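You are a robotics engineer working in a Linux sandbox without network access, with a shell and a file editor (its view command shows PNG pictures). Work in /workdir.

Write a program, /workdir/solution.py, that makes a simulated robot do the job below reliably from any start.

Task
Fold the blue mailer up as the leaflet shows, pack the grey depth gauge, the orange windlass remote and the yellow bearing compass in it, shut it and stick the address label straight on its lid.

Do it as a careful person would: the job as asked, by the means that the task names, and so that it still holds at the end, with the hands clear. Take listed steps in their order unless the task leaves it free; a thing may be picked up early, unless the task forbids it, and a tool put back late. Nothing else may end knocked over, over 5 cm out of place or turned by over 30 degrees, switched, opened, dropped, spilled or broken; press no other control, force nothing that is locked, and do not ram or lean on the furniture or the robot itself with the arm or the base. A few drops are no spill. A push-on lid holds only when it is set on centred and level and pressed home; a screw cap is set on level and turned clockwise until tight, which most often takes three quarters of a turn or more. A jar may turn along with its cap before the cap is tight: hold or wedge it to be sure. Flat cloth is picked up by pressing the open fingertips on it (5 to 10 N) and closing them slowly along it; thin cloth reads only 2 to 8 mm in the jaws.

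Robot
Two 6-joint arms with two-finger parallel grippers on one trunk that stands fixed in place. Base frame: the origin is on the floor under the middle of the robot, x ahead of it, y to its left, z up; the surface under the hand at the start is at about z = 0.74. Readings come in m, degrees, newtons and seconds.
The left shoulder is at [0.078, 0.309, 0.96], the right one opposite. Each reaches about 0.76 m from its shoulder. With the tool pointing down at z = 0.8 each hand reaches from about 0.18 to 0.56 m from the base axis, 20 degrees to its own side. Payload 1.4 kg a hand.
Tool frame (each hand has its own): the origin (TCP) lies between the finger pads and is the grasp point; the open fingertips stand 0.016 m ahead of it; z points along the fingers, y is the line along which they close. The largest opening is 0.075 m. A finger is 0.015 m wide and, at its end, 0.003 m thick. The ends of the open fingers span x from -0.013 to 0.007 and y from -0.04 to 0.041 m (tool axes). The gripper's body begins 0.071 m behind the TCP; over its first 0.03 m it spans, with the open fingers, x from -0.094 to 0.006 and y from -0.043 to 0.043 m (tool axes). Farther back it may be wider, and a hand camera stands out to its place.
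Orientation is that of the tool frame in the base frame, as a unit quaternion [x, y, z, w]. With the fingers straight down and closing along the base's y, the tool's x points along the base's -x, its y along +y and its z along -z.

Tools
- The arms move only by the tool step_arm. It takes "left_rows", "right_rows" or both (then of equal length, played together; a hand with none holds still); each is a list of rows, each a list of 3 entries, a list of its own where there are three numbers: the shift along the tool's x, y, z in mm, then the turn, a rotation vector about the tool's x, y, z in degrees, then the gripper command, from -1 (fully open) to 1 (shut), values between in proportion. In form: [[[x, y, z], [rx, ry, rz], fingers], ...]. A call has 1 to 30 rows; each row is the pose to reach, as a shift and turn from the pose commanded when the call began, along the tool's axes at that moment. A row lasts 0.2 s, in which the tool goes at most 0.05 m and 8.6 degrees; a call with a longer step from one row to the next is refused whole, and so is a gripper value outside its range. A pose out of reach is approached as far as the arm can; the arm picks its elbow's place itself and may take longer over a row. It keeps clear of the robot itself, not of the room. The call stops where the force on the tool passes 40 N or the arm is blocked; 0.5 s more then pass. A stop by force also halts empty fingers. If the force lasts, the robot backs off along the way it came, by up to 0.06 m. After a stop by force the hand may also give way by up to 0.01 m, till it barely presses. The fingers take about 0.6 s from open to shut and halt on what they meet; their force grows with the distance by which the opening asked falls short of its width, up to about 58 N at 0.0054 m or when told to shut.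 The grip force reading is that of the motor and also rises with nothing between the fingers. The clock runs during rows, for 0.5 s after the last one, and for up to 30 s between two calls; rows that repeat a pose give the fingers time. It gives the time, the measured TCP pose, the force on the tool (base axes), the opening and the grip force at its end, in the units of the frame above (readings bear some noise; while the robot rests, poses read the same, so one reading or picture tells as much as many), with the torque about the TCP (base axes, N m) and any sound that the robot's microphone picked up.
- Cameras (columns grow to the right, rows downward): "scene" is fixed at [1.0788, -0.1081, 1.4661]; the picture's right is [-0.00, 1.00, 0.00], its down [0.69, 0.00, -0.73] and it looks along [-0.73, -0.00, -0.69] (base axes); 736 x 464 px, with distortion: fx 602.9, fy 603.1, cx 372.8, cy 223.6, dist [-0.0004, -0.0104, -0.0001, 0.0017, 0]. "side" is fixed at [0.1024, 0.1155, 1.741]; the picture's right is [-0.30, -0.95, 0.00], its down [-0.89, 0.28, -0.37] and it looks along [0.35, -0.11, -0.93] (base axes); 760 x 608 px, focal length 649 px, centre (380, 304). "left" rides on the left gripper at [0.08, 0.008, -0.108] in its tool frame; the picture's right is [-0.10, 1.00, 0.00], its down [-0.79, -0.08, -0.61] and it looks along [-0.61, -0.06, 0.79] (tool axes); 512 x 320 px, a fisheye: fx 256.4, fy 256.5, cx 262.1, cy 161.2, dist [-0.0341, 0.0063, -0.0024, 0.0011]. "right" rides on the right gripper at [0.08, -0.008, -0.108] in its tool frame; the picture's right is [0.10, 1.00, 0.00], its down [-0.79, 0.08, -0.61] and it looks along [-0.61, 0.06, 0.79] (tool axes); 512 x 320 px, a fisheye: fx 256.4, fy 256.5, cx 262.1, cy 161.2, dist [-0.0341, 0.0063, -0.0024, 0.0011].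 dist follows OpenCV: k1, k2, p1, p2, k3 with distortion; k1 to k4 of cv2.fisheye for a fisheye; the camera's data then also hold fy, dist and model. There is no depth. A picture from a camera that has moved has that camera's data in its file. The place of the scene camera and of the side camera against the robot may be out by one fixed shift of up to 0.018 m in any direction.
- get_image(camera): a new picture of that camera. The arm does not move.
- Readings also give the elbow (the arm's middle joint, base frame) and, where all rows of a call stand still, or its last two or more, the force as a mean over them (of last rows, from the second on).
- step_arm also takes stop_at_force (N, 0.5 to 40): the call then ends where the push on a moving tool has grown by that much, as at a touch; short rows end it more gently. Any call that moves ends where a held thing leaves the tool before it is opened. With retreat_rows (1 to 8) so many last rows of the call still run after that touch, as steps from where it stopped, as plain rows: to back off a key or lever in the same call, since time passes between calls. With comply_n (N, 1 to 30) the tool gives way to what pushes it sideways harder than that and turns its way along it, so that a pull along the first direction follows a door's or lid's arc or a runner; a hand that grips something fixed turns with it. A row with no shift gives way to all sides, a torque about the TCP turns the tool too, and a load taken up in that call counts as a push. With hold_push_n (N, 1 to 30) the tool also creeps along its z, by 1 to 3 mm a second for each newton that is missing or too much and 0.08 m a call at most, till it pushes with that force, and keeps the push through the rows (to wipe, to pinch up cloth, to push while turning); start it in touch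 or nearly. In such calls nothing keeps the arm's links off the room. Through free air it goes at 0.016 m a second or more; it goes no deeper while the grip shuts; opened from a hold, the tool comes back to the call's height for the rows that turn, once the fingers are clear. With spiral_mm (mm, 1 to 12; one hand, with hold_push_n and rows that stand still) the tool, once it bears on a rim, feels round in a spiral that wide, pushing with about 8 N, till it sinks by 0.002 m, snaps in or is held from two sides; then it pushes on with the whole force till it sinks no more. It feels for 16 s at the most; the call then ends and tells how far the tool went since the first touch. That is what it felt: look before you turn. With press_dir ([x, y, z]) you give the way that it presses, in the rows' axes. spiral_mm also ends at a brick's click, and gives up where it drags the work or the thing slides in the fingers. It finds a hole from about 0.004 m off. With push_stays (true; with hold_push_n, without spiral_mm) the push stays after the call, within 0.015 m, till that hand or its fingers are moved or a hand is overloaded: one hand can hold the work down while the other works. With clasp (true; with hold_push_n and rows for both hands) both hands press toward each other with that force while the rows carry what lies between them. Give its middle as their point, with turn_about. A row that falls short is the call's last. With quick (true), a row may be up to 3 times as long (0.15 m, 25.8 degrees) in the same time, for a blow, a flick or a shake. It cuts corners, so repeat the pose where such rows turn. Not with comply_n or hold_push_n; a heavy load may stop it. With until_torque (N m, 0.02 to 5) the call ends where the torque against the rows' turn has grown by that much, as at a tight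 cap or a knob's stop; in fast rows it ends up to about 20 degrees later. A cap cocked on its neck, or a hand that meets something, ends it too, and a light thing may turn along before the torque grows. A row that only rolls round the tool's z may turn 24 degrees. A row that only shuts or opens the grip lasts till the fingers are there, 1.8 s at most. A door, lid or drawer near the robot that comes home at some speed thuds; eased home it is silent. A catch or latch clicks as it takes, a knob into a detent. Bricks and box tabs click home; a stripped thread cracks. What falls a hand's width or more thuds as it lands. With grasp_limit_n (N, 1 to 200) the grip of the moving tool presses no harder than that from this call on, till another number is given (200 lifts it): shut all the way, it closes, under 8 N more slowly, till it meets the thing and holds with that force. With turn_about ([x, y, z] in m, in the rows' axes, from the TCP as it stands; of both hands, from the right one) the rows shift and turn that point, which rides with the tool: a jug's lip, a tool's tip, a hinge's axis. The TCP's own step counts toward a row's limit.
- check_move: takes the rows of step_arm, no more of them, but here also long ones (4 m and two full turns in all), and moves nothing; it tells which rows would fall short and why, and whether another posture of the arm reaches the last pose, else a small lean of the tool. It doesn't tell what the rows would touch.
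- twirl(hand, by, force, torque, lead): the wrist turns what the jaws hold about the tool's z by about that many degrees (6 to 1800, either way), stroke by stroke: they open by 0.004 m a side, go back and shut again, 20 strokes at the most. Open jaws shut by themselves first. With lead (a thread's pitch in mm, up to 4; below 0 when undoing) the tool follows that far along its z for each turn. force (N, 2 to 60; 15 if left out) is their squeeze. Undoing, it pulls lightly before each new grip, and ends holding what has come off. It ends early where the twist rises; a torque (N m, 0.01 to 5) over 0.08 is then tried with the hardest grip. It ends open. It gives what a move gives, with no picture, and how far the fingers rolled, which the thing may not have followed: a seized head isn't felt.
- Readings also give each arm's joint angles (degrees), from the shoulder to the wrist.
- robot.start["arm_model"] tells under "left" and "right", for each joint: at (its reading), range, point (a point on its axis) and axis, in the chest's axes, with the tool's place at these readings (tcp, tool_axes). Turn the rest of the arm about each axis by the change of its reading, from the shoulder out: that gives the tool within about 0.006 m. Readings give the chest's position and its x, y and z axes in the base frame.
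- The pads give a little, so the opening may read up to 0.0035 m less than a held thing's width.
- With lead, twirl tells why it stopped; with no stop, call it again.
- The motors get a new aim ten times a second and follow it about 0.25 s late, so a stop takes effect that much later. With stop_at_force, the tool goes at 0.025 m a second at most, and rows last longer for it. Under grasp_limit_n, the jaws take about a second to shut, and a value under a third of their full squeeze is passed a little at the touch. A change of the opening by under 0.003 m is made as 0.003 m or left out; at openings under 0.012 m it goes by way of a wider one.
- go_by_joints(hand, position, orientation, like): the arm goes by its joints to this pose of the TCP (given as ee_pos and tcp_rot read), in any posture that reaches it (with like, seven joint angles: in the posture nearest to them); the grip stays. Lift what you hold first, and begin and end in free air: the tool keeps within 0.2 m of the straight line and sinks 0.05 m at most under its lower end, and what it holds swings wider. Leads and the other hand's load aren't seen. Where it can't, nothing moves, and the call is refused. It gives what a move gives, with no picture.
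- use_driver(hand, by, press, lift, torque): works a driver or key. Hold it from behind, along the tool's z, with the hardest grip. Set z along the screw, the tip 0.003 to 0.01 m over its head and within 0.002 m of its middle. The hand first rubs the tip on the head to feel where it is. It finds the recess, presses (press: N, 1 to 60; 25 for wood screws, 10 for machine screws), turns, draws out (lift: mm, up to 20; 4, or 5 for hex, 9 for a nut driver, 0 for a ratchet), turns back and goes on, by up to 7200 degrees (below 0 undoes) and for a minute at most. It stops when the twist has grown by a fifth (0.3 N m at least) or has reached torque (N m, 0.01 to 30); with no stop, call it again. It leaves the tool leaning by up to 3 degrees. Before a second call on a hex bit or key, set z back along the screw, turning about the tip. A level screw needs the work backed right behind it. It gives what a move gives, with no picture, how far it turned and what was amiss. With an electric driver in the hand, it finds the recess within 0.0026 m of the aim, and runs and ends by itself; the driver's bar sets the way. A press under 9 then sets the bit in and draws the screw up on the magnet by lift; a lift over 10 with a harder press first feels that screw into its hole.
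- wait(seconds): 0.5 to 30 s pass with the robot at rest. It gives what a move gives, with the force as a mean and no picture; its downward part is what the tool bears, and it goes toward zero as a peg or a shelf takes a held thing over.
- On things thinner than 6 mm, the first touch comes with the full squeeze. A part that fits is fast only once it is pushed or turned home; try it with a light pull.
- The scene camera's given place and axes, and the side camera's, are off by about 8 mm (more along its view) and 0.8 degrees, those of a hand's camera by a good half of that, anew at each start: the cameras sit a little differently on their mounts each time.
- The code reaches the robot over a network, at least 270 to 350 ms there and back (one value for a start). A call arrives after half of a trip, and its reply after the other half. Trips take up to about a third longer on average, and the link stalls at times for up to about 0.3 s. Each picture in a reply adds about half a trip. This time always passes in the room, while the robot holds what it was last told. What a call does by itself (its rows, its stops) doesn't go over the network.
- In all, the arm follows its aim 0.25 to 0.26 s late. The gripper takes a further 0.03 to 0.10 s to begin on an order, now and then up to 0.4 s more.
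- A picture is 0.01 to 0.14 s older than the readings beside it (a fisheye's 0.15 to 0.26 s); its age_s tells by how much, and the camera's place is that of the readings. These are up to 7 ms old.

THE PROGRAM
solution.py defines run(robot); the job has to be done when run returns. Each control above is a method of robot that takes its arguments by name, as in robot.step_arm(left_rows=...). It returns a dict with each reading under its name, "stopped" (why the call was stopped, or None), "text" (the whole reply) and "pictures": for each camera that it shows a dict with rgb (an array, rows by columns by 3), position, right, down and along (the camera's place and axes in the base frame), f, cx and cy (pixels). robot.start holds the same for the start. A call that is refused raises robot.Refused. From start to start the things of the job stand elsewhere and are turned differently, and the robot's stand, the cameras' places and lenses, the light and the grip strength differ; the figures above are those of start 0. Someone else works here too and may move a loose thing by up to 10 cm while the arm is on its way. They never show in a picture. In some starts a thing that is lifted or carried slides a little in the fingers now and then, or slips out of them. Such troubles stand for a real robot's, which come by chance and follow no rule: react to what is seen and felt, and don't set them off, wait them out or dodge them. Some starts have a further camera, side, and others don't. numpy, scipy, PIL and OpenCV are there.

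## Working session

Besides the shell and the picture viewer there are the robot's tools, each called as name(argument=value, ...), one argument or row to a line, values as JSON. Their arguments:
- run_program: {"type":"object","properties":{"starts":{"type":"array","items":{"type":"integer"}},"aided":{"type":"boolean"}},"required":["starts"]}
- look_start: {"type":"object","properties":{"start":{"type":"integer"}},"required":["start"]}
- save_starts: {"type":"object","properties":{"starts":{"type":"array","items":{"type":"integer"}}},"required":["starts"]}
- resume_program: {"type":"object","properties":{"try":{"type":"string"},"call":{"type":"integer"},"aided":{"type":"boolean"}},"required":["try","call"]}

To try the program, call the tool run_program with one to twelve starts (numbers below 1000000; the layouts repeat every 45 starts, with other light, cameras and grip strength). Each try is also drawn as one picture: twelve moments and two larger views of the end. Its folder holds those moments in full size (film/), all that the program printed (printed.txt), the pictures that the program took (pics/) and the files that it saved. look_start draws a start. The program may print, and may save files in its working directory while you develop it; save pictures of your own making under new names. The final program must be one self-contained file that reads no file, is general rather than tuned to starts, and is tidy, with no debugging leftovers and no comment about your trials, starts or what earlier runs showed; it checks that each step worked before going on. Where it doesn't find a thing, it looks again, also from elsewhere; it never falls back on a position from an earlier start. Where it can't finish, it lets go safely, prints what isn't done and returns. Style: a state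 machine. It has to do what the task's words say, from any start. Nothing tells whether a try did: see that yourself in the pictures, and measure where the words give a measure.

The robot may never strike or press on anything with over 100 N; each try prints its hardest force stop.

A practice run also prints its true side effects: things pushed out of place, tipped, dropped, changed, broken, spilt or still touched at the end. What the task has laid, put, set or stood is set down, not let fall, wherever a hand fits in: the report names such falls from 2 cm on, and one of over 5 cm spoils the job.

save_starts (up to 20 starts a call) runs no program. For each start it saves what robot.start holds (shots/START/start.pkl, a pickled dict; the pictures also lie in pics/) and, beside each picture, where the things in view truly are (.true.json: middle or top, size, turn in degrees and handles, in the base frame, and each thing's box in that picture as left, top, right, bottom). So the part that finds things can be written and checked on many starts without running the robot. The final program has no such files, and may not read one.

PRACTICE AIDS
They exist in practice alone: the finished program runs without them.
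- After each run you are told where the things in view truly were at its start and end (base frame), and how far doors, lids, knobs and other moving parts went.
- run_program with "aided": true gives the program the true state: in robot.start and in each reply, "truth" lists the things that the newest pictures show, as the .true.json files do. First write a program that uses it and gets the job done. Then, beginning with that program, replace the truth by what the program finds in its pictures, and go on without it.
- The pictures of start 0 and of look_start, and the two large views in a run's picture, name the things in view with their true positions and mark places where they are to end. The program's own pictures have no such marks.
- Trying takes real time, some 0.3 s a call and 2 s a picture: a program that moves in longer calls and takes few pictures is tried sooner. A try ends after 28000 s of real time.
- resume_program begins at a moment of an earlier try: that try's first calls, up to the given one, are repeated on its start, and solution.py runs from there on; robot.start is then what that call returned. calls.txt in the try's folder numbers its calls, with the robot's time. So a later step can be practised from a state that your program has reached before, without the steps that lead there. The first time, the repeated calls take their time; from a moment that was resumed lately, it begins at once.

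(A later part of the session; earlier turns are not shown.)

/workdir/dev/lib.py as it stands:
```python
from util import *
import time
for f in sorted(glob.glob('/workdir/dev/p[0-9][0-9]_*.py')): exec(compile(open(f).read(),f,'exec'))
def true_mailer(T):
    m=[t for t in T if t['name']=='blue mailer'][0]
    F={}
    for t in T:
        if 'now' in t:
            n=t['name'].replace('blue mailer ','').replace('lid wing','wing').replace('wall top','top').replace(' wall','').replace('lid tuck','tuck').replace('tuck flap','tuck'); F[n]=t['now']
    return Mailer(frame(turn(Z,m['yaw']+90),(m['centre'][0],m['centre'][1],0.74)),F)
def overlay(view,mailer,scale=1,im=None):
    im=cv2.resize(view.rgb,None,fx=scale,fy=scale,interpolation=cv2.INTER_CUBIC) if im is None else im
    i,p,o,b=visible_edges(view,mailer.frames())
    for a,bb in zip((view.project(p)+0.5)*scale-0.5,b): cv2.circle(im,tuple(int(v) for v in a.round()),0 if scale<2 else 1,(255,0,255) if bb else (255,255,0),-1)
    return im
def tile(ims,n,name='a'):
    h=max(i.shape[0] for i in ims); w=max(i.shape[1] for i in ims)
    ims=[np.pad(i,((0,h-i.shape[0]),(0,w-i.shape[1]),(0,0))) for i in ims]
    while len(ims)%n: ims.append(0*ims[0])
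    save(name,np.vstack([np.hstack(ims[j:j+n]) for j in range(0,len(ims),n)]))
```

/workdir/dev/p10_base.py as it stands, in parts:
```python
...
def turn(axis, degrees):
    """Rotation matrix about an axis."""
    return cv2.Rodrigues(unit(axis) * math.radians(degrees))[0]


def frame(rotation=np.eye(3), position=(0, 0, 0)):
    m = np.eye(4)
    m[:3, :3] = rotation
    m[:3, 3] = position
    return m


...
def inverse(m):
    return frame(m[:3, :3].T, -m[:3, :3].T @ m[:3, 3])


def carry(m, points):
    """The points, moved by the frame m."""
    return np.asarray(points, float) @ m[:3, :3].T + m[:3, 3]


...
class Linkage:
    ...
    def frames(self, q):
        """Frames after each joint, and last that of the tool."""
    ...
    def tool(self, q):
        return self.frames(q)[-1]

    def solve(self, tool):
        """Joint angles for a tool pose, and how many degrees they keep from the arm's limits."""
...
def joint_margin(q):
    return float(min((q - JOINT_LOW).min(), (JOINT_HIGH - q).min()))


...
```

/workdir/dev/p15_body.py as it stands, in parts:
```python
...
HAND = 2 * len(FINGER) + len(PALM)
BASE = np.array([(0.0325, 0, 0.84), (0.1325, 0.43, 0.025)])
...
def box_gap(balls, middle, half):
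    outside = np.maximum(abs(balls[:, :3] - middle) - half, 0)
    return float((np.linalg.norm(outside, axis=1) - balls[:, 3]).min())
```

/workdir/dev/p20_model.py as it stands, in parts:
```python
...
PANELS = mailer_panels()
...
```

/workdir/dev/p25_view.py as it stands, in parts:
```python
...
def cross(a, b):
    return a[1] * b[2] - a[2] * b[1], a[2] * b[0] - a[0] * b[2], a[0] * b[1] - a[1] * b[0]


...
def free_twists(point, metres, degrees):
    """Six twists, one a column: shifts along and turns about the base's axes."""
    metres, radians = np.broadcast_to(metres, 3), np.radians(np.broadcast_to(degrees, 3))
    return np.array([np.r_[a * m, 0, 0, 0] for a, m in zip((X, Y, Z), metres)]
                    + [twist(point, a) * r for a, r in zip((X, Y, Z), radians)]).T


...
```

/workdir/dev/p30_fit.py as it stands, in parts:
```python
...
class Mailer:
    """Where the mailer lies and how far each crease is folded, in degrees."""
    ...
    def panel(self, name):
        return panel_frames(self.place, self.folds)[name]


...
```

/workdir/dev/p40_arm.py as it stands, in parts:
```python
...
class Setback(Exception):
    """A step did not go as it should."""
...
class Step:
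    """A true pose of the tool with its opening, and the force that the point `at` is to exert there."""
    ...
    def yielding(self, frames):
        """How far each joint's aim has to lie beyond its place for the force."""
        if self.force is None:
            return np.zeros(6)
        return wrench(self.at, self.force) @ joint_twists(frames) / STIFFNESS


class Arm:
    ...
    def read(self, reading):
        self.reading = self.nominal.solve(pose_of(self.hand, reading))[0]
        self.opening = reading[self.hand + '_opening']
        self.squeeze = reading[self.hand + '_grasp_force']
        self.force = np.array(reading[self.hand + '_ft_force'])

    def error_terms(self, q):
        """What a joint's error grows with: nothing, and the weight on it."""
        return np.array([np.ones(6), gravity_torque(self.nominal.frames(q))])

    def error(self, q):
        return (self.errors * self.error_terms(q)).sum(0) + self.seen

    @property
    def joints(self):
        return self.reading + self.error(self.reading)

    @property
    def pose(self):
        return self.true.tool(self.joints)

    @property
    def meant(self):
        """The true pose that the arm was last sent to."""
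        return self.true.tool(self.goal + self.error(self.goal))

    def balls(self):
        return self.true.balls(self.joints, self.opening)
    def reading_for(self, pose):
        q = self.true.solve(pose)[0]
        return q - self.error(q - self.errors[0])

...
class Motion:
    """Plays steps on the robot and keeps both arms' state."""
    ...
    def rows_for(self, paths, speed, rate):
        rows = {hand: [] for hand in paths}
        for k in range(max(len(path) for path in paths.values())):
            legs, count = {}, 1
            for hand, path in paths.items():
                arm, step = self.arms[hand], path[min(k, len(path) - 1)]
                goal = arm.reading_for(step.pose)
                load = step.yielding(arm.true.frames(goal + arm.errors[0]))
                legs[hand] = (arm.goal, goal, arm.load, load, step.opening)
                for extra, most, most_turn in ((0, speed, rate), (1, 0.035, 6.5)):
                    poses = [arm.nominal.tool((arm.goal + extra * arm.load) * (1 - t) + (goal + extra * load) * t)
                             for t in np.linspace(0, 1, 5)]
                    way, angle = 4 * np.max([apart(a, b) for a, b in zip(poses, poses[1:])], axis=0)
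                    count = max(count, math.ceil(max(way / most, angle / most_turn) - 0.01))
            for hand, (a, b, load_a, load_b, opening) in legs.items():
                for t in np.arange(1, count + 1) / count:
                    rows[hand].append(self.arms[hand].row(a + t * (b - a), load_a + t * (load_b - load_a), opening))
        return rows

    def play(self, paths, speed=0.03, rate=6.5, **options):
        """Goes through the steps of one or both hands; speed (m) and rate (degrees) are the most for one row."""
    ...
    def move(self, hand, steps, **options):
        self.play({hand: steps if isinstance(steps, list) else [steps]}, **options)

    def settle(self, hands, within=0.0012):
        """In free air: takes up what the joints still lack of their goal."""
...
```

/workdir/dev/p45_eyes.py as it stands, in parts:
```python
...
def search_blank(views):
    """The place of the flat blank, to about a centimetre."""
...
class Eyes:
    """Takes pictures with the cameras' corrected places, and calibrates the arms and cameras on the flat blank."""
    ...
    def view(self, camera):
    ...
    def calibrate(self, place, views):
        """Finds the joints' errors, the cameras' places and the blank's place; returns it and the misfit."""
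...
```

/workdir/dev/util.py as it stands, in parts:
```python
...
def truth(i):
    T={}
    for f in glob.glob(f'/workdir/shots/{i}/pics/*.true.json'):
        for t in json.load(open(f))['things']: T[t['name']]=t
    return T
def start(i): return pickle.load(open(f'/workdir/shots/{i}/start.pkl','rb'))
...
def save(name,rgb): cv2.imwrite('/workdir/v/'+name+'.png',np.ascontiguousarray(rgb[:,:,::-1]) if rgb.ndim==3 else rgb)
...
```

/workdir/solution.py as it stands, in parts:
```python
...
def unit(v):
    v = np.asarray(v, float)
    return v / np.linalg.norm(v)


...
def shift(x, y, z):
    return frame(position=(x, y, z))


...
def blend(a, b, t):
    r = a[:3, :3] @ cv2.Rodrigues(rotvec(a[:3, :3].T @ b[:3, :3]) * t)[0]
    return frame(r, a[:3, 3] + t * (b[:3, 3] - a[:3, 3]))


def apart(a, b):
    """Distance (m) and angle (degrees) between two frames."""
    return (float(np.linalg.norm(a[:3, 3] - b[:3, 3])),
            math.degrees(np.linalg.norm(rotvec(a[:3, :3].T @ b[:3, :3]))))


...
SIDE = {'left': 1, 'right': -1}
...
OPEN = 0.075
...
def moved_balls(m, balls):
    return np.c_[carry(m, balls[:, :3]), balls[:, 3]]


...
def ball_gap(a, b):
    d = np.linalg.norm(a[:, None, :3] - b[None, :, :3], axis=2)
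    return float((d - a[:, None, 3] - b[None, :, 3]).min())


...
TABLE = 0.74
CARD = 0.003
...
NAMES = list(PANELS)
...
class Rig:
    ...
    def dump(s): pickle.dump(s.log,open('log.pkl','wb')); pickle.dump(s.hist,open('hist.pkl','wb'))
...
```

```bash
cd /workdir/dev; python3 - <<'EOF'
from lib import *
im=np.full((700,1100,3),255,np.uint8)
def px(p): p=np.asarray(p); return np.c_[550-p[:,1]*1000,450-p[:,0]*1000].round().astype(np.int32)
rows=[]
for i in range(45):
    T=truth(i); M=true_mailer(list(T.values())).place; I=inverse(M)
    if 'address label' in T:
        l=T['address label']; F=frame(turn(Z,l['yaw']),l['centre'])
        cv2.polylines(im,[px(carry(I@F,[(x,y,0) for x,y in ((-.035,-.045),(.035,-.045),(.035,.045),(-.035,.045))]))],True,(255,0,0))
        cv2.polylines(im,[px(carry(I@F,[(x,y+0.039,0) for x,y in ((-.06,-.059),(.06,-.059),(.06,.059),(-.06,.059))]))],True,(0,0,0))
    for n in ('grey depth gauge','orange windlass remote','yellow bearing compass'):
        if n in T: cv2.circle(im,tuple(px([carry(I,T[n]['centre'])])[0].tolist()),4,(0,150,0),-1)
    for s in (1,-1): cv2.circle(im,tuple(px([carry(I,(0.06,0.3*s,0))])[0].tolist()),4,(200,0,200),-1)
    rows.append((i,round(M[0,3],2),round(M[1,3],2),round(np.degrees(np.arctan2(M[1,0],M[0,0])))))
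for p in PANELS.values(): cv2.polylines(im,[px(p[3])],True,(0,0,255))
save('a',im); print(*[str(r).replace('np.float64','').replace('(','').replace(')','').replace(',','')+';' for r in rows])
print(truth(0)['address label'])
EOF
```

```text
0 0.36 -0.15 -14; 1 0.36 -0.07 23; 2 0.24 -0.12 0; 3 0.36 -0.06 27; 4 0.4 -0.14 16; 5 0.34 0.01 23; 6 0.24 -0.02 15; 7 0.36 -0.07 17; 8 0.28 0.01 14; 9 0.32 -0.14 -6; 10 0.34 -0.1 18; 11 0.35 -0.02 -11; 12 0.34 -0.18 1; 13 0.44 -0.21 22; 14 0.39 -0.03 14; 15 0.24 -0.06 -1; 16 0.3 -0.06 -3; 17 0.39 -0.21 26; 18 0.27 -0.08 19; 19 0.25 -0.18 -1; 20 0.29 -0.11 9; 21 0.24 -0.03 -1; 22 0.3 -0.04 -23; 23 0.31 -0.18 2; 24 0.3 -0.19 31; 25 0.29 -0.23 -6; 26 0.4 -0.04 -9; 27 0.32 -0.2 10; 28 0.3 -0.17 20; 29 0.33 -0.17 29; 30 0.4 -0.19 6; 31 0.28 -0.14 -13; 32 0.37 -0.05 8; 33 0.39 -0.21 19; 34 0.31 -0.21 -5; 35 0.28 -0.2 -10; 36 0.45 -0.22 -8; 37 0.37 -0.05 16; 38 0.32 -0.13 19; 39 0.24 -0.18 7; 40 0.31 -0.19 -9; 41 0.32 -0.25 3; 42 0.3 -0.1 -18; 43 0.26 -0.18 -13; 44 0.46 0.02 -32;
{'name': 'address label', 'centre': [0.46, -0.393, 0.815], 'size': [0.07, 0.09, 0.0], 'yaw': -123.0, 'tilt': 0, 'foot_top_z': [0.814, 0.816], 'box': [-18, 183, 1, 212]}
```

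View /workdir/v/a.png

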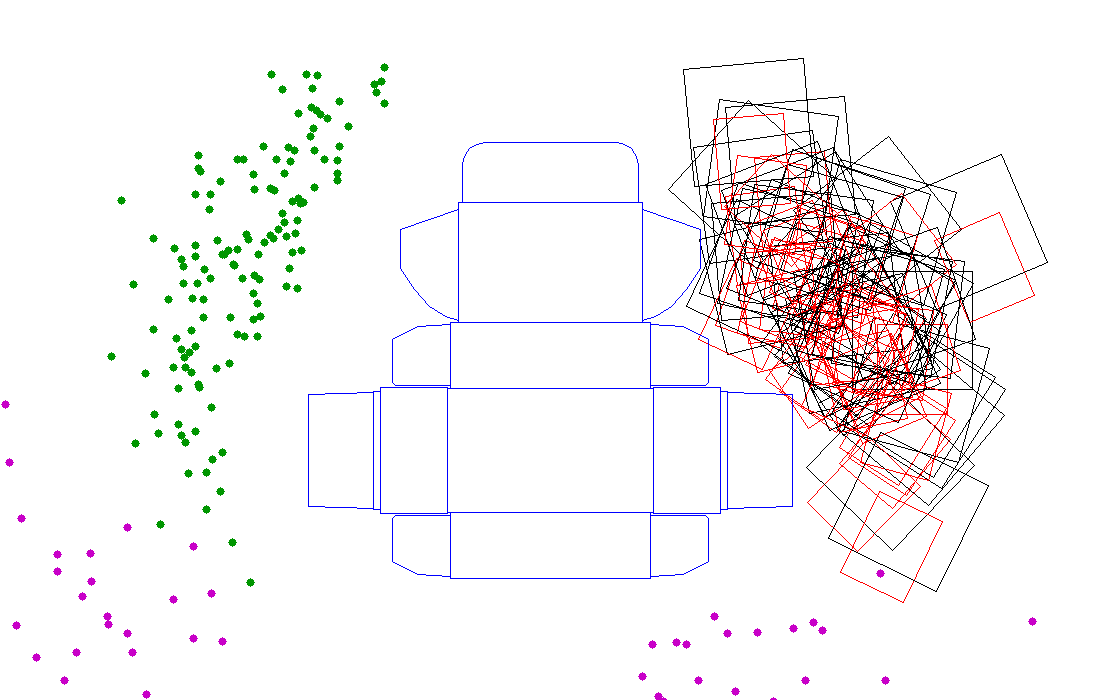

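```bash
cd /workdir/dev; rm p35_room.py; cat > p42_room.py <<'EOF'


# ---------------------------------------------------------------- keeping clear

def panel_gaps(balls, frames):
    """[panel, ball]: the gap between the two."""
    local = (balls[None, :, :3] - frames[:, None, :3, 3]) @ frames[:, :3, :3]
    beside = (local[..., :2] @ BOUNDS[..., :2].transpose(0, 2, 1) - BOUNDS[:, None, :, 2]).max(2)
    return np.hypot(np.maximum(beside, 0), np.maximum(abs(local[..., 2] - CARD / 2) - CARD / 2, 0)) - balls[:, 3]


class Posture:
    """An arm at some readings, as balls: where it truly is, and where the robot's own guard takes it to be."""

    def __init__(self, arm, q, opening, load=0, held=None):
        self.margin = joint_margin(q + load)
        self.balls = arm.true.balls(q + arm.rough, opening)
        self.told = arm.nominal.balls(q + load, opening)
        if held is not None:
            self.balls = np.vstack([self.balls, moved_balls(arm.true.tool(q + arm.rough), held)])

    def gap(self, other):
        return min(ball_gap(self.balls, other.balls) - 0.004, ball_gap(self.told, other.told) - 0.008)


class Room:
    """What the arms must keep clear of: the table, the robot itself, and boxes around the things on the table."""

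    def __init__(self):
        self.boxes = {}

    def gap(self, posture):
        told, balls = posture.told, posture.balls
        gaps = [box_gap(told[:HAND], *BASE) - 0.008, box_gap(balls[:HAND], *BASE) - 0.008,
                ball_gap(told[:HAND], told[HAND:HAND + 6]) - 0.008]
        return min(gaps + [box_gap(moved_balls(back, balls), 0, half) for back, half in self.boxes.values()])

    def add(self, name, place, half):
        self.boxes[name] = (inverse(place), np.array(half))

    def air(self, posture, card, other):
        """The least gap of an arm that should touch nothing."""
        return min(self.gap(posture), (posture.balls[:, 2] - posture.balls[:, 3]).min() - TABLE,
                   panel_gaps(posture.balls, card).min(), posture.gap(other))

    def route(self, arm, end, opening, card, other, held=None, berth=0.018):
        """Readings to go through from where the arm is to end, or None."""
        def gap(q):
            return self.air(Posture(arm, q, opening, held=held), card, other)

        ends = [(arm.nominal.tool(q), gap(q) - 0.002) for q in (arm.goal, end)]

        def clear(a, b):
            for t in sorted(np.linspace(0, 1, int(abs(b - a).sum() / 4) + 2), key=lambda t: abs(t - 0.5)):
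                q = a + t * (b - a)
                pose = arm.nominal.tool(q)
                if gap(q) < min([berth] + [least + 0.15 * apart(pose, near)[0] for near, least in ends]):
                    return False
            return True

        if clear(arm.goal, end):
            return [end]
        random = np.random.default_rng(0)
        trees = [[[arm.goal]], [[end]]]
        for attempt in range(500):
            own, facing = trees[attempt % 2], trees[1 - attempt % 2]
            branch = own[int(random.random() ** 2 * len(own))]
            pose = arm.nominal.tool(branch[-1])
            way = unit(random.normal(size=3) * min(1.0, attempt / 20) + Z - pose[:3, 2]) * random.uniform(0.04, 0.2)
            pose = blend(pose, arm.nominal.tool(facing[0][0]), random.random() * 0.5 * (len(branch) > 1))
            q, margin = arm.nominal.solve(shift(*way) @ pose)
            if margin < 4 or not clear(branch[-1], q):
                continue
            own.append(branch + [q])
            for far in sorted(facing, key=lambda b: abs(b[-1] - q).sum())[:3]:
                if clear(q, far[-1]):
                    path = own[-1] + far[::-1]
                    return (path[::-1] if attempt % 2 else path)[1:]
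        return None
EOF
python3 - <<'EOF'
s=open('p40_arm.py').read()
s=s.replace("""    @property
    def joints(self):""","""    @property
    def rough(self):
        \"\"\"The joints' errors in a usual posture.\"\"\"
        return self.errors[0] + self.errors[1] * (0, 6, 4, 0.3, 0, 0)

    @property
    def joints(self):""")
s=s.replace("return self.true.tool(self.goal + self.error(self.goal))\n","return self.pose_at(self.goal)\n\n    def pose_at(self, q):\n        return self.true.tool(q + self.error(q))\n")
s=s.replace("self.error(q - self.errors[0])","self.error(q - self.rough)").replace("goal + arm.errors[0]","goal + arm.rough")
open('p40_arm.py','w').write(s)
EOF
cat > p50_work.py <<'EOF'


# ---------------------------------------------------------------- moving about and watching the mailer

OTHER = {'left': 'right', 'right': 'left'}
DOWN = np.diag([-1.0, 1, -1])


def leaning(yaw, about_x=0, about_y=0):
    """The tool's orientation: fingers down, turned about the vertical, then leant about its own x and y."""
    return turn(Z, yaw) @ DOWN @ turn(X, about_x) @ turn(Y, about_y)


def level_doubt(place, metres, degrees, lift=0.0, tilt=0.0):
    return free_twists(place[:3, 3], (metres, metres, lift), (tilt, tilt, degrees))


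class Workplace:
    """The robot, the room and the mailer as they are known, and the ways to move among them and look again."""

    def __init__(self, robot):
        self.motion = Motion(robot)
        self.arms = self.motion.arms
        self.eyes = Eyes(self.motion)
        self.room = Room()
        self.mailer = None

    def posture(self, hand):
        arm = self.arms[hand]
        return Posture(arm, arm.goal, max(arm.opening, arm.grip), arm.load)

    def travel(self, hand, pose, opening, held=None, settle=True):
        """Takes a hand through free air to a pose."""
        arm = self.arms[hand]
        if apart(arm.meant, pose)[1] > 25 or apart(arm.meant, pose)[0] > 0.12:
            arm.seen = np.zeros(6)
        route = self.room.route(arm, arm.reading_for(pose), max(opening, arm.opening), self.mailer.frames(),
                                self.posture(OTHER[hand]), held)
        if route is None or joint_margin(route[-1]) < 0:
            raise Setback(f'no free way for the {hand} hand')
        self.motion.move(hand, [Step(arm.pose_at(q), opening) for q in route])
        if settle:
            self.motion.settle([hand])

    def park(self, hand, opening=OPEN):
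        """Takes a hand aside, its camera toward the mailer."""
        s = SIDE[hand]
        self.travel(hand, frame(leaning(-70 * s, 0, -10), (0.31, 0.36 * s, 0.97)), opening, settle=False)

    def look(self, cameras, metres=0.003, degrees=1.0, folds=(), lift=0.0, tilt=0.0):
        """Fits the mailer to new pictures; the arguments say how far it may be from where it was taken to be."""
        views = [self.eyes.view(camera) for camera in cameras]
        doubt = {name: 0.7 for name in NAMES[1:]} | dict(folds)
        fit = self.eyes.fit(self.mailer, views, level_doubt(self.mailer.place, metres, degrees, lift, tilt), doubt)
        self.mailer = fit.mailer
        return fit

    def sight_of(self, hand, random):
        """Readings from which a hand's camera looks at the blank."""
        arm, place = self.arms[hand], self.mailer.place
        for _ in range(3000):
            rotation = leaning(random.uniform(-180, 180), random.uniform(-45, 45), random.uniform(-40, 35))
            gaze = rotation @ (-0.61, 0, 0.79)
            if gaze[2] > -0.6 or rotation[2, 2] > -0.6:
                continue
            aim = carry(place, (random.uniform(-0.08, 0.16), SIDE[hand] * random.uniform(-0.06, 0.14), 0))
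            eye = aim + gaze / gaze[2] * random.uniform(0.18, 0.3)
            q, margin = arm.nominal.solve(frame(rotation, eye - rotation @ (0.08, 0, -0.108)))
            if margin > 6:
                return q
        raise Setback('the blank is out of reach')

    def next_sights(self, seen, random):
        """For both hands at once: the sights most unlike those so far that a straight move leads to."""
        card, choices = self.mailer.frames(), []

        def gap(ends, t):
            postures = {hand: Posture(arm, arm.goal + t * (ends[hand] - arm.goal), OPEN)
                        for hand, arm in self.arms.items()}
            return min(self.room.air(postures[hand], card, postures[OTHER[hand]]) for hand in SIDE)

        for _ in range(600):
            ends = {hand: self.sight_of(hand, random) for hand in SIDE}
            least = min(0.03, gap(ends, 0) - 0.002)
            if gap(ends, 1) > 0.035 and all(gap(ends, t) > least for t in np.linspace(0.05, 0.95, 14)):
                novelty = sum(min([80.0] + [np.linalg.norm(ends[hand] - old[hand]) for old in seen]) for hand in SIDE)
                choices.append((novelty - 0.25 * max(abs(ends[h] - self.arms[h].goal).sum() for h in SIDE), ends))
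                if len(choices) == 6:
                    break
        if not choices:
            raise Setback('no free place to look at the blank from')
        return max(choices, key=lambda choice: choice[0])[1]

    def find_blank(self):
        """The flat blank's place from the fixed cameras; returns their views."""
        views = [self.eyes.view(camera) for camera in self.eyes.fixed]
        place = search_blank(views)
        fit = Fit(Mailer(place), views, level_doubt(place, 0.012, 2.5), {})
        if fit.quality < 0.35:
            raise Setback('the flat mailer is not to be seen')
        self.mailer = fit.mailer
        return views

    def survey(self):
        """Looks at the flat blank from many sides with both hands, to learn where the hands truly are."""
        self.find_blank()
        place = self.mailer.place
        self.room.add('leaflet', place @ shift(0.5, 0, 0.17), (0.15, 0.3, 0.17))
        for hand, s in SIDE.items():
            self.room.add(hand, place @ shift(0.15, 0.42 * s, 0.04), (0.35, 0.24, 0.04))
        random, seen, views = np.random.default_rng(len(self.room.boxes)), [], []
        for _ in range(8):
            seen.append(self.next_sights(seen, random))
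            self.motion.play({hand: [Step(arm.pose_at(seen[-1][hand]), OPEN)] * 2 for hand, arm in self.arms.items()},
                             speed=0.035)
            views += [self.eyes.view(hand) for hand in SIDE]
        views += [self.eyes.view(camera) for camera in self.eyes.fixed]
        place, self.sizes = self.eyes.calibrate(place, views)
        self.mailer = Mailer(place)
        for hand in SIDE:
            del self.room.boxes[hand]
        if not self.eyes.calibrated:
            raise Setback('the views of the blank do not agree')
EOF
cat > x_dev.py <<'EOF'


# ---- development harness
import pickle, glob, os, time
np.set_printoptions(precision=3,suppress=True,linewidth=200)
class Spy:
    def __init__(s,robot,n=0): s.r=robot; s.n=n; s.truth=robot.start.get('truth') or []; s.log=[]; s.job=None; s.tag=''
    def __getattr__(s,k):
        a=getattr(s.r,k)
        if k in('start','Refused') or not callable(a): return a
        def f(**kw):
            r=a(**kw); s.n+=1; s.truth=r.get('truth') or s.truth
            if k=='get_image' and s.job:
                j=s.job; s.log.append(dict(n=s.n,tag=s.tag,cam=kw['camera'],pic=r['pictures'][kw['camera']],truth=s.truth,state=freeze(j)))
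            elif r.get('stopped') or 'out of reach' in r.get('text',''): print('  !!',s.n,r.get('stopped'),[l[:150] for l in r['text'].split('\n') if not l.startswith(('left_','right_','chest','time'))])
            return r
        return f
def freeze(j):
    def plain(o):
        if isinstance(o,dict): return {k:plain(v) for k,v in o.items() if k not in('robot','pictures','truth','arm_model')}
        if isinstance(o,(list,tuple)): return type(o)(plain(v) for v in o)
        if type(o).__name__ in('Arm','Motion','Eyes','Room','Mailer','Linkage','Job','Workplace','Thing','Label') or o is j: return dict(__cls=type(o).__name__,**plain({k:v for k,v in o.__dict__.items() if not(k=='arms' and o is not j)}))
        if isinstance(o,np.ndarray): return o.copy()
        return o
    return plain(j)
def thaw(d,robot,cls=None):
    def build(o):
        if isinstance(o,dict) and '__cls' in o:
            x=object.__new__(cls if o is d and cls else globals()[o['__cls']]); x.__dict__.update({k:build(v) for k,v in o.items() if k!='__cls'}); return x
        if isinstance(o,dict): return {k:build(v) for k,v in o.items()}
        if isinstance(o,(list,tuple)): return type(o)(build(v) for v in o)
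        return o.copy() if isinstance(o,np.ndarray) else o
    j=build(d); j.motion.arms=j.eyes.arms=j.arms; j.motion.robot=j.eyes.robot=robot
    return j
SHORT=lambda n:n.replace('blue mailer ','').replace('lid wing','wing').replace('wall top','top').replace(' wall','').replace('lid tuck','tuck').replace('tuck flap','tuck')
def true_folds(j): return {SHORT(t['name']):t['now'] for t in j.motion.robot.truth if 'now' in t}
def brief(F): return ' '.join('%s=%.0f'%(k.replace('right ','R').replace('left ','L').replace(' ear','E'),v) for k,v in F.items() if abs(v)>=1.5)
def say(j,tag,h=None):
    s=''
    if h:
        a=j.arms[h]; P=inverse(j.mailer.place)@a.pose
        s='%s tip %s op %.1f sq %.0f F %s'%(h[0],(carry(P,(0,0,0.016))*1000).round(1),a.opening*1000,a.squeeze,(j.mailer.place[:3,:3].T@a.force).round())
    m=[t for t in j.motion.robot.truth if t['name']=='blue mailer']
    print(j.motion.robot.n,tag,s,'|',brief(true_folds(j)),'|',*((m[0]['centre'],m[0]['yaw']+90,m[0]['tilt']) if m else ()))
def checkpoint(j,name):
    pickle.dump((j.motion.robot.n,freeze(j)),open('cp_%s.pkl'%name,'wb')); print('CHECKPOINT',name,j.motion.robot.n,'t',j.motion.reply['time'])
def begin(robot,cls,resume=None):
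    spy=Spy(robot)
    if resume:
        spy.n,d=pickle.load(open(glob.glob('/workdir/runs/%s*/cp_%s.pkl'%resume)[0],'rb')); j=thaw(d,spy,cls)
    else: j=cls(spy)
    spy.job=j; return j
def finish(j): pickle.dump(j.motion.robot.log,open('log.pkl','wb'))
EOF
cat > e11.py <<'EOF'
def run(robot):
    j=begin(robot,Workplace)
    try:
        j.survey(); print(j.sizes.round(1),j.mailer.place[:2,3])
        for h in SIDE: j.park(h)
        f=j.look(['left','right','scene']); print(f.quality,j.mailer.place[:2,3])
        checkpoint(j,'survey')
    finally: finish(j)
EOF
cat > mk.sh <<'EOF'
#!/bin/bash
cd /workdir/dev; cat p[0-9][0-9]_*.py "$@" > ../solution.py; python3 -m py_compile ../solution.py; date
EOF
./mk.sh x_dev.py e11.py
```

```text
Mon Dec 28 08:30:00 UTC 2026
```

run_program(
  starts=[14],
  aided=true,
)

```text
start 14: the program ran to its end; ended at 58 s after 33 calls; force stops 0; side effects: none; picture: runs/018_start14/film.png
truly, at the start (base frame, m): blue mailer middle [0.394, -0.033, 0.741], turned -76.0 degrees; grey depth gauge middle [0.628, 0.269, 0.758], turned -97.0 degrees; blue mailer inside top [0.397, -0.032, 0.743], turned -76.0 degrees; orange windlass remote middle [0.538, 0.275, 0.758], turned -90.0 degrees; yellow bearing compass middle [0.454, 0.281, 0.758], turned -94.0 degrees; address label middle [0.533, -0.335, 0.815], turned -53.0 degrees; blue mailer front wall middle [0.302, -0.057, 0.741], turned to 0.0 degrees (shut 90.0, open 0.0); blue mailer right front ear middle [0.334, -0.18, 0.741], turned to -0.0 degrees (shut 90.0, open 0.0); blue mailer right outer wall middle [0.427, -0.166, 0.741], turned to 0.0 degrees (shut 90.0, open 0.0); blue mailer right wall top middle [0.436, -0.202, 0.741], turned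 to 0.0 degrees (shut 90.0, open 0.0); blue mailer right inner wall middle [0.445, -0.237, 0.741], turned to 0.0 degrees (shut 90.0, open 0.0); blue mailer left front ear middle [0.271, 0.067, 0.741], turned to -0.0 degrees (shut 90.0, open 0.0); blue mailer right back ear middle [0.516, -0.134, 0.741], turned to 0.0 degrees (shut 90.0, open 0.0); blue mailer back wall middle [0.486, -0.01, 0.741], turned to -0.0 degrees (shut 90.0, open 0.0); blue mailer left outer wall middle [0.36, 0.099, 0.741], turned to 0.0 degrees (shut 90.0, open 0.0); blue mailer left wall top middle [0.351, 0.135, 0.741], turned to 0.0 degrees (shut 90.0, open 0.0)
truly, at the end (base frame, m): blue mailer middle [0.394, -0.033, 0.741], turned -76.0 degrees; grey depth gauge middle [0.628, 0.269, 0.758], turned -97.0 degrees; blue mailer inside top [0.397, -0.032, 0.743], turned -76.0 degrees; orange windlass remote middle [0.538, 0.275, 0.758], turned -90.0 degrees; yellow bearing compass middle [0.454, 0.281, 0.758], turned -94.0 degrees; address label middle [0.533, -0.335, 0.815], turned -53.0 degrees; blue mailer right inner wall middle [0.445, -0.237, 0.741], turned to 0.0 degrees (shut 90.0, open 0.0); blue mailer right front ear middle [0.334, -0.18, 0.741], turned to -0.0 degrees (shut 90.0, open 0.0); blue mailer left inner wall middle [0.342, 0.17, 0.741], turned to 0.0 degrees (shut 90.0, open 0.0); blue mailer right wall top middle [0.436, -0.202, 0.741], turned to 0.0 degrees (shut 90.0, open 0.0); label feeder middle [0.563, -0.313, 0.777], turned -53.0 degrees; blue mailer right outer wall middle [0.427, -0.166, 0.741], turned to 0.0 degrees (shut 90.0, open 0.0); blue mailer left wall top middle [0.351, 0.135, 0.741], turned to 0.0 degrees (shut 90.0, open 0.0); instrument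 board middle [0.543, 0.275, 0.744], turned -94.0 degrees; blue mailer left outer wall middle [0.36, 0.099, 0.741], turned to 0.0 degrees (shut 90.0, open 0.0); blue mailer left back ear middle [0.453, 0.113, 0.741], turned to 0.0 degrees (shut 90.0, open 0.0)
truly, parts that move: blue mailer front wall turns from 90 (shut) to 0 (open) degrees: 0 at the start, 0 to 0 on the way, 0 at the end; blue mailer right front ear turns from 90 (shut) to 0 (open) degrees: -0 at the start, -0 to -0 on the way, -0 at the end; blue mailer right outer wall turns from 90 (shut) to 0 (open) degrees: 0 at the start, 0 to 0 on the way, 0 at the end; blue mailer right wall top turns from 90 (shut) to 0 (open) degrees: 0 at the start, 0 to 0 on the way, 0 at the end; blue mailer right inner wall turns from 90 (shut) to 0 (open) degrees: 0 at the start, 0 to 0 on the way, 0 at the end; blue mailer left front ear turns from 90 (shut) to 0 (open) degrees: -0 at the start, -0 to -0 on the way, -0 at the end; blue mailer right back ear turns from 90 (shut) to 0 (open) degrees: 0 at the start, 0 to 0 on the way, 0 at the end; blue mailer back wall turns from 90 (shut) to 0 (open) degrees: -0 at the start, -0 to -0 on the way, -0 at the end
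[0.3 0.4 0.6 0.3 0.4 0.5 0.4 0.5 0.4 0.5 0.5 0.4 0.6 0.5 0.6 0.5] [ 0.381 -0.034]
0.8366800535475234 [ 0.382 -0.034]
CHECKPOINT survey 33 t 56.5
```

```bash
cd /workdir/dev; cat > p55_flap.py <<'EOF'


# ---------------------------------------------------------------- flaps

TIP = 0.0158


class Crease:
    """A panel's crease, at a point along it: x runs out along the unfolded panel, z up from its parent."""

    def __init__(self, mailer, name, along=0.0):
        parent, point, axis, outline = PANELS[name]
        out = np.cross(Z, axis)
        middle = np.r_[outline.mean(0), 0]
        if name.endswith(('ear', 'wing')):
            point = point + X * middle[0]
        self.name, self.angle = name, mailer.folds[name]
        self.frame = mailer.panel(parent) @ frame(np.array([out, -axis, Z]).T, point + abs(axis) * along)
        self.length = float(((outline - point[:2]) @ out[:2]).max())

    def at(self, angle):
        """The frame that rides on the panel when it is folded by this angle."""
        return self.frame @ frame(turn(-Y, angle))

    def point(self, angle, out, up=0.0):
        return carry(self.at(angle), (out, 0, up))


def tool_at(rotation, point, tool_point=(0, 0, TIP)):
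    """The tool pose that puts a point of the tool at a place."""
    return frame(rotation, point - rotation @ np.asarray(tool_point, float))


def corner(lean):
    """The x of the fingertip's corner that leads when the tool leans about its y."""
    return 0.0005 - 0.0055 * math.tanh(lean / 3)


def edge_pinch(crease, flip, lean, top, press=17):
    """Steps that lift a flat flap: one fingertip bears down at its crease while the other squeezes its edge."""
    down, inner = -crease.frame[:3, 2], crease.length - 0.068

    def step(angle, opening, height=0.0, force=0, share=0.0, told=None):
        rotation = crease.at(angle)[:3, :3] @ leaning(-90 * flip, 0, lean)
        foot = crease.point(0, inner, CARD / 2 + height)
        pose = tool_at(rotation, foot, (corner(lean), -flip * opening / 2, TIP))
        return Step(pose, told or opening, down * force, foot + share * opening * crease.frame[:3, 0])

    gripped = crease.length - inner
    return ([step(-2.3, OPEN, 0.015)],
            [step(-2.3, OPEN), step(-2.3, OPEN, 0, press, 0.13)],
            [step(-2.3, gripped, 0, press, 0.13, 0.04)] * 3,
            [step(angle, gripped, 0, press, 0, 0.04) for angle in np.linspace(-1, top - 2, 12)],
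            [step(top - 2, OPEN, 0, press / 2), step(top - 2, OPEN), step(top - 2, OPEN, 0.04)])


def face_grip(crease, angle, flip, opening, depth=0.022, lean=0, skew=0, force=None):
    """The step that has the flap between the pads when it is folded by this angle."""
    rotation = crease.at(angle + skew - 90)[:3, :3] @ leaning(-90 * flip, 0, lean)
    return Step(tool_at(rotation, crease.point(angle, crease.length - depth)), opening, force)
EOF
cat >> x_dev.py <<'EOF'
def score(j,h,steps):
    a=j.arms[h]; o=j.posture(OTHER[h]); m=g=z=d=99
    for s in steps:
        q=a.reading_for(s.pose); P=Posture(a,q,s.opening,s.yielding(a.true.frames(q+a.rough)))
        m=min(m,P.margin,a.true.solve(s.pose)[1]+3); g=min(g,j.room.gap(P)); d=min(d,P.gap(o)); b=P.balls[np.r_[8:29,37:len(P.balls)]]; z=min(z,(b[:,2]-b[:,3]).min()-TABLE)
    return 'ik %.0f room %.0f other %.0f table %.0f'%(m,g*1000,d*1000,z*1000)
def load(run,name):
    class R: start={}
    n,d=pickle.load(open(glob.glob('/workdir/runs/%s*/cp_%s.pkl'%(run,name))[0],'rb')); return thaw(d,Spy(R(),n))
EOF
echo "exec(open('/workdir/dev/x_dev.py').read())" >> lib.py
python3 - <<'EOF'
from lib import *
j=load('018','survey')
for name,h in (('left inner','left'),('front','right'),('front','left'),('left front ear','left'),('right front ear','right')):
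  c=Crease(j.mailer,name,-0.04 if name=='front' else 0); print(name,h,c.length,carry(inverse(j.mailer.place),c.point(0,c.length)),carry(inverse(j.mailer.place),c.point(90,c.length)))
  for flip in (1,-1):
    print('  ',flip,[score(j,h,sum(edge_pinch(c,flip,0,top),[])) for top in (30,45,60)])
    print('     ',[score(j,h,[face_grip(c,a,flip,0)]) for a in (35,90,130,150)])
EOF
```

```text
left inner left 0.06539999999999999 [0.    0.242 0.001] [0.    0.177 0.067]
   1 ['ik 22 room 37 other 303 table 19', 'ik 2 room 37 other 261 table 16', 'ik -20 room 37 other 235 table 12']
      ['ik 35 room 22 other 507 table 33', 'ik 49 room 70 other 360 table 64', 'ik -1 room 82 other 228 table 49', 'ik -35 room 68 other 219 table 30']
   -1 ['ik -19 room 24 other 256 table 19', 'ik -19 room 24 other 208 table 15', 'ik -19 room 24 other 175 table 11']
      ['ik -42 room 34 other 474 table 33', 'ik -14 room 65 other 309 table 64', 'ik 4 room 87 other 172 table 49', 'ik -26 room 95 other 157 table 26']
front right 0.06680000000000003 [-0.128 -0.04   0.001] [-0.061 -0.04   0.068]
   1 ['ik 13 room 26 other 233 table 20', 'ik -11 room 26 other 235 table 17', 'ik -42 room 26 other 238 table 14']
      ['ik 18 room -40 other 259 table 35', 'ik 48 room 97 other 232 table 67', 'ik -26 room 93 other 247 table 51', 'ik -39 room 59 other 286 table 35']
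   -1 ['ik 7 room 41 other 258 table 19', 'ik -5 room 41 other 264 table 16', 'ik -30 room 41 other 276 table 12']
      ['ik 2 room -31 other 284 table 36', 'ik 10 room 118 other 257 table 66', 'ik -12 room 138 other 283 table 51', 'ik -39 room 62 other 311 table 32']
front left 0.06680000000000003 [-0.128 -0.04   0.001] [-0.061 -0.04   0.068]
   1 ['ik -43 room 28 other 114 table 20', 'ik -43 room 28 other 114 table 16', 'ik -43 room 28 other 114 table 12']
      ['ik -60 room -40 other 79 table 36', 'ik -37 room 96 other 107 table 67', 'ik -16 room 120 other 191 table 49', 'ik -31 room 86 other 247 table 36']
   -1 ['ik -12 room 63 other 45 table 19', 'ik -27 room 63 other 45 table 15', 'ik -45 room 56 other 45 table 15']
      ['ik 19 room -31 other 23 table 37', 'ik 5 room 118 other 64 table 68', 'ik -38 room 84 other 188 table 46', 'ik -64 room 71 other 241 table 40']
left front ear left 0.057499999999999996 [-0.093  0.158  0.001] [-0.094  0.1    0.059]
   1 ['ik 14 room -30 other 172 table 19', 'ik -10 room -30 other 125 table 16', 'ik -41 room -30 other 108 table 13']
      ['ik 15 room -30 other 392 table 29', 'ik 51 room 14 other 229 table 56', 'ik -13 room 7 other 108 table 43', 'ik -37 room -16 other 132 table 27']
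   -1 ['ik 7 room -26 other 139 table 19', 'ik -5 room -26 other 93 table 16', 'ik -30 room -26 other 66 table 12']
      ['ik -5 room -27 other 354 table 30', 'ik 9 room -7 other 201 table 56', 'ik -5 room 13 other 76 table 43', 'ik -38 room 6 other 99 table 24']
right front ear right 0.057499999999999996 [-0.093 -0.158  0.001] [-0.094 -0.1    0.059]
   1 ['ik -49 room 21 other 283 table 18', 'ik -49 room 21 other 240 table 15', 'ik -49 room 19 other 196 table 10']
      ['ik -28 room 70 other 507 table 29', 'ik -42 room 42 other 353 table 56', 'ik -11 room 19 other 214 table 41', 'ik 4 room 11 other 180 table 24']
   -1 ['ik 37 room 26 other 282 table 19', 'ik 24 room 17 other 232 table 15', 'ik 6 room 10 other 188 table 11']
      ['ik 37 room 69 other 506 table 30', 'ik 54 room 48 other 354 table 57', 'ik 26 room 9 other 202 table 42', 'ik 1 room -1 other 168 table 27']
```

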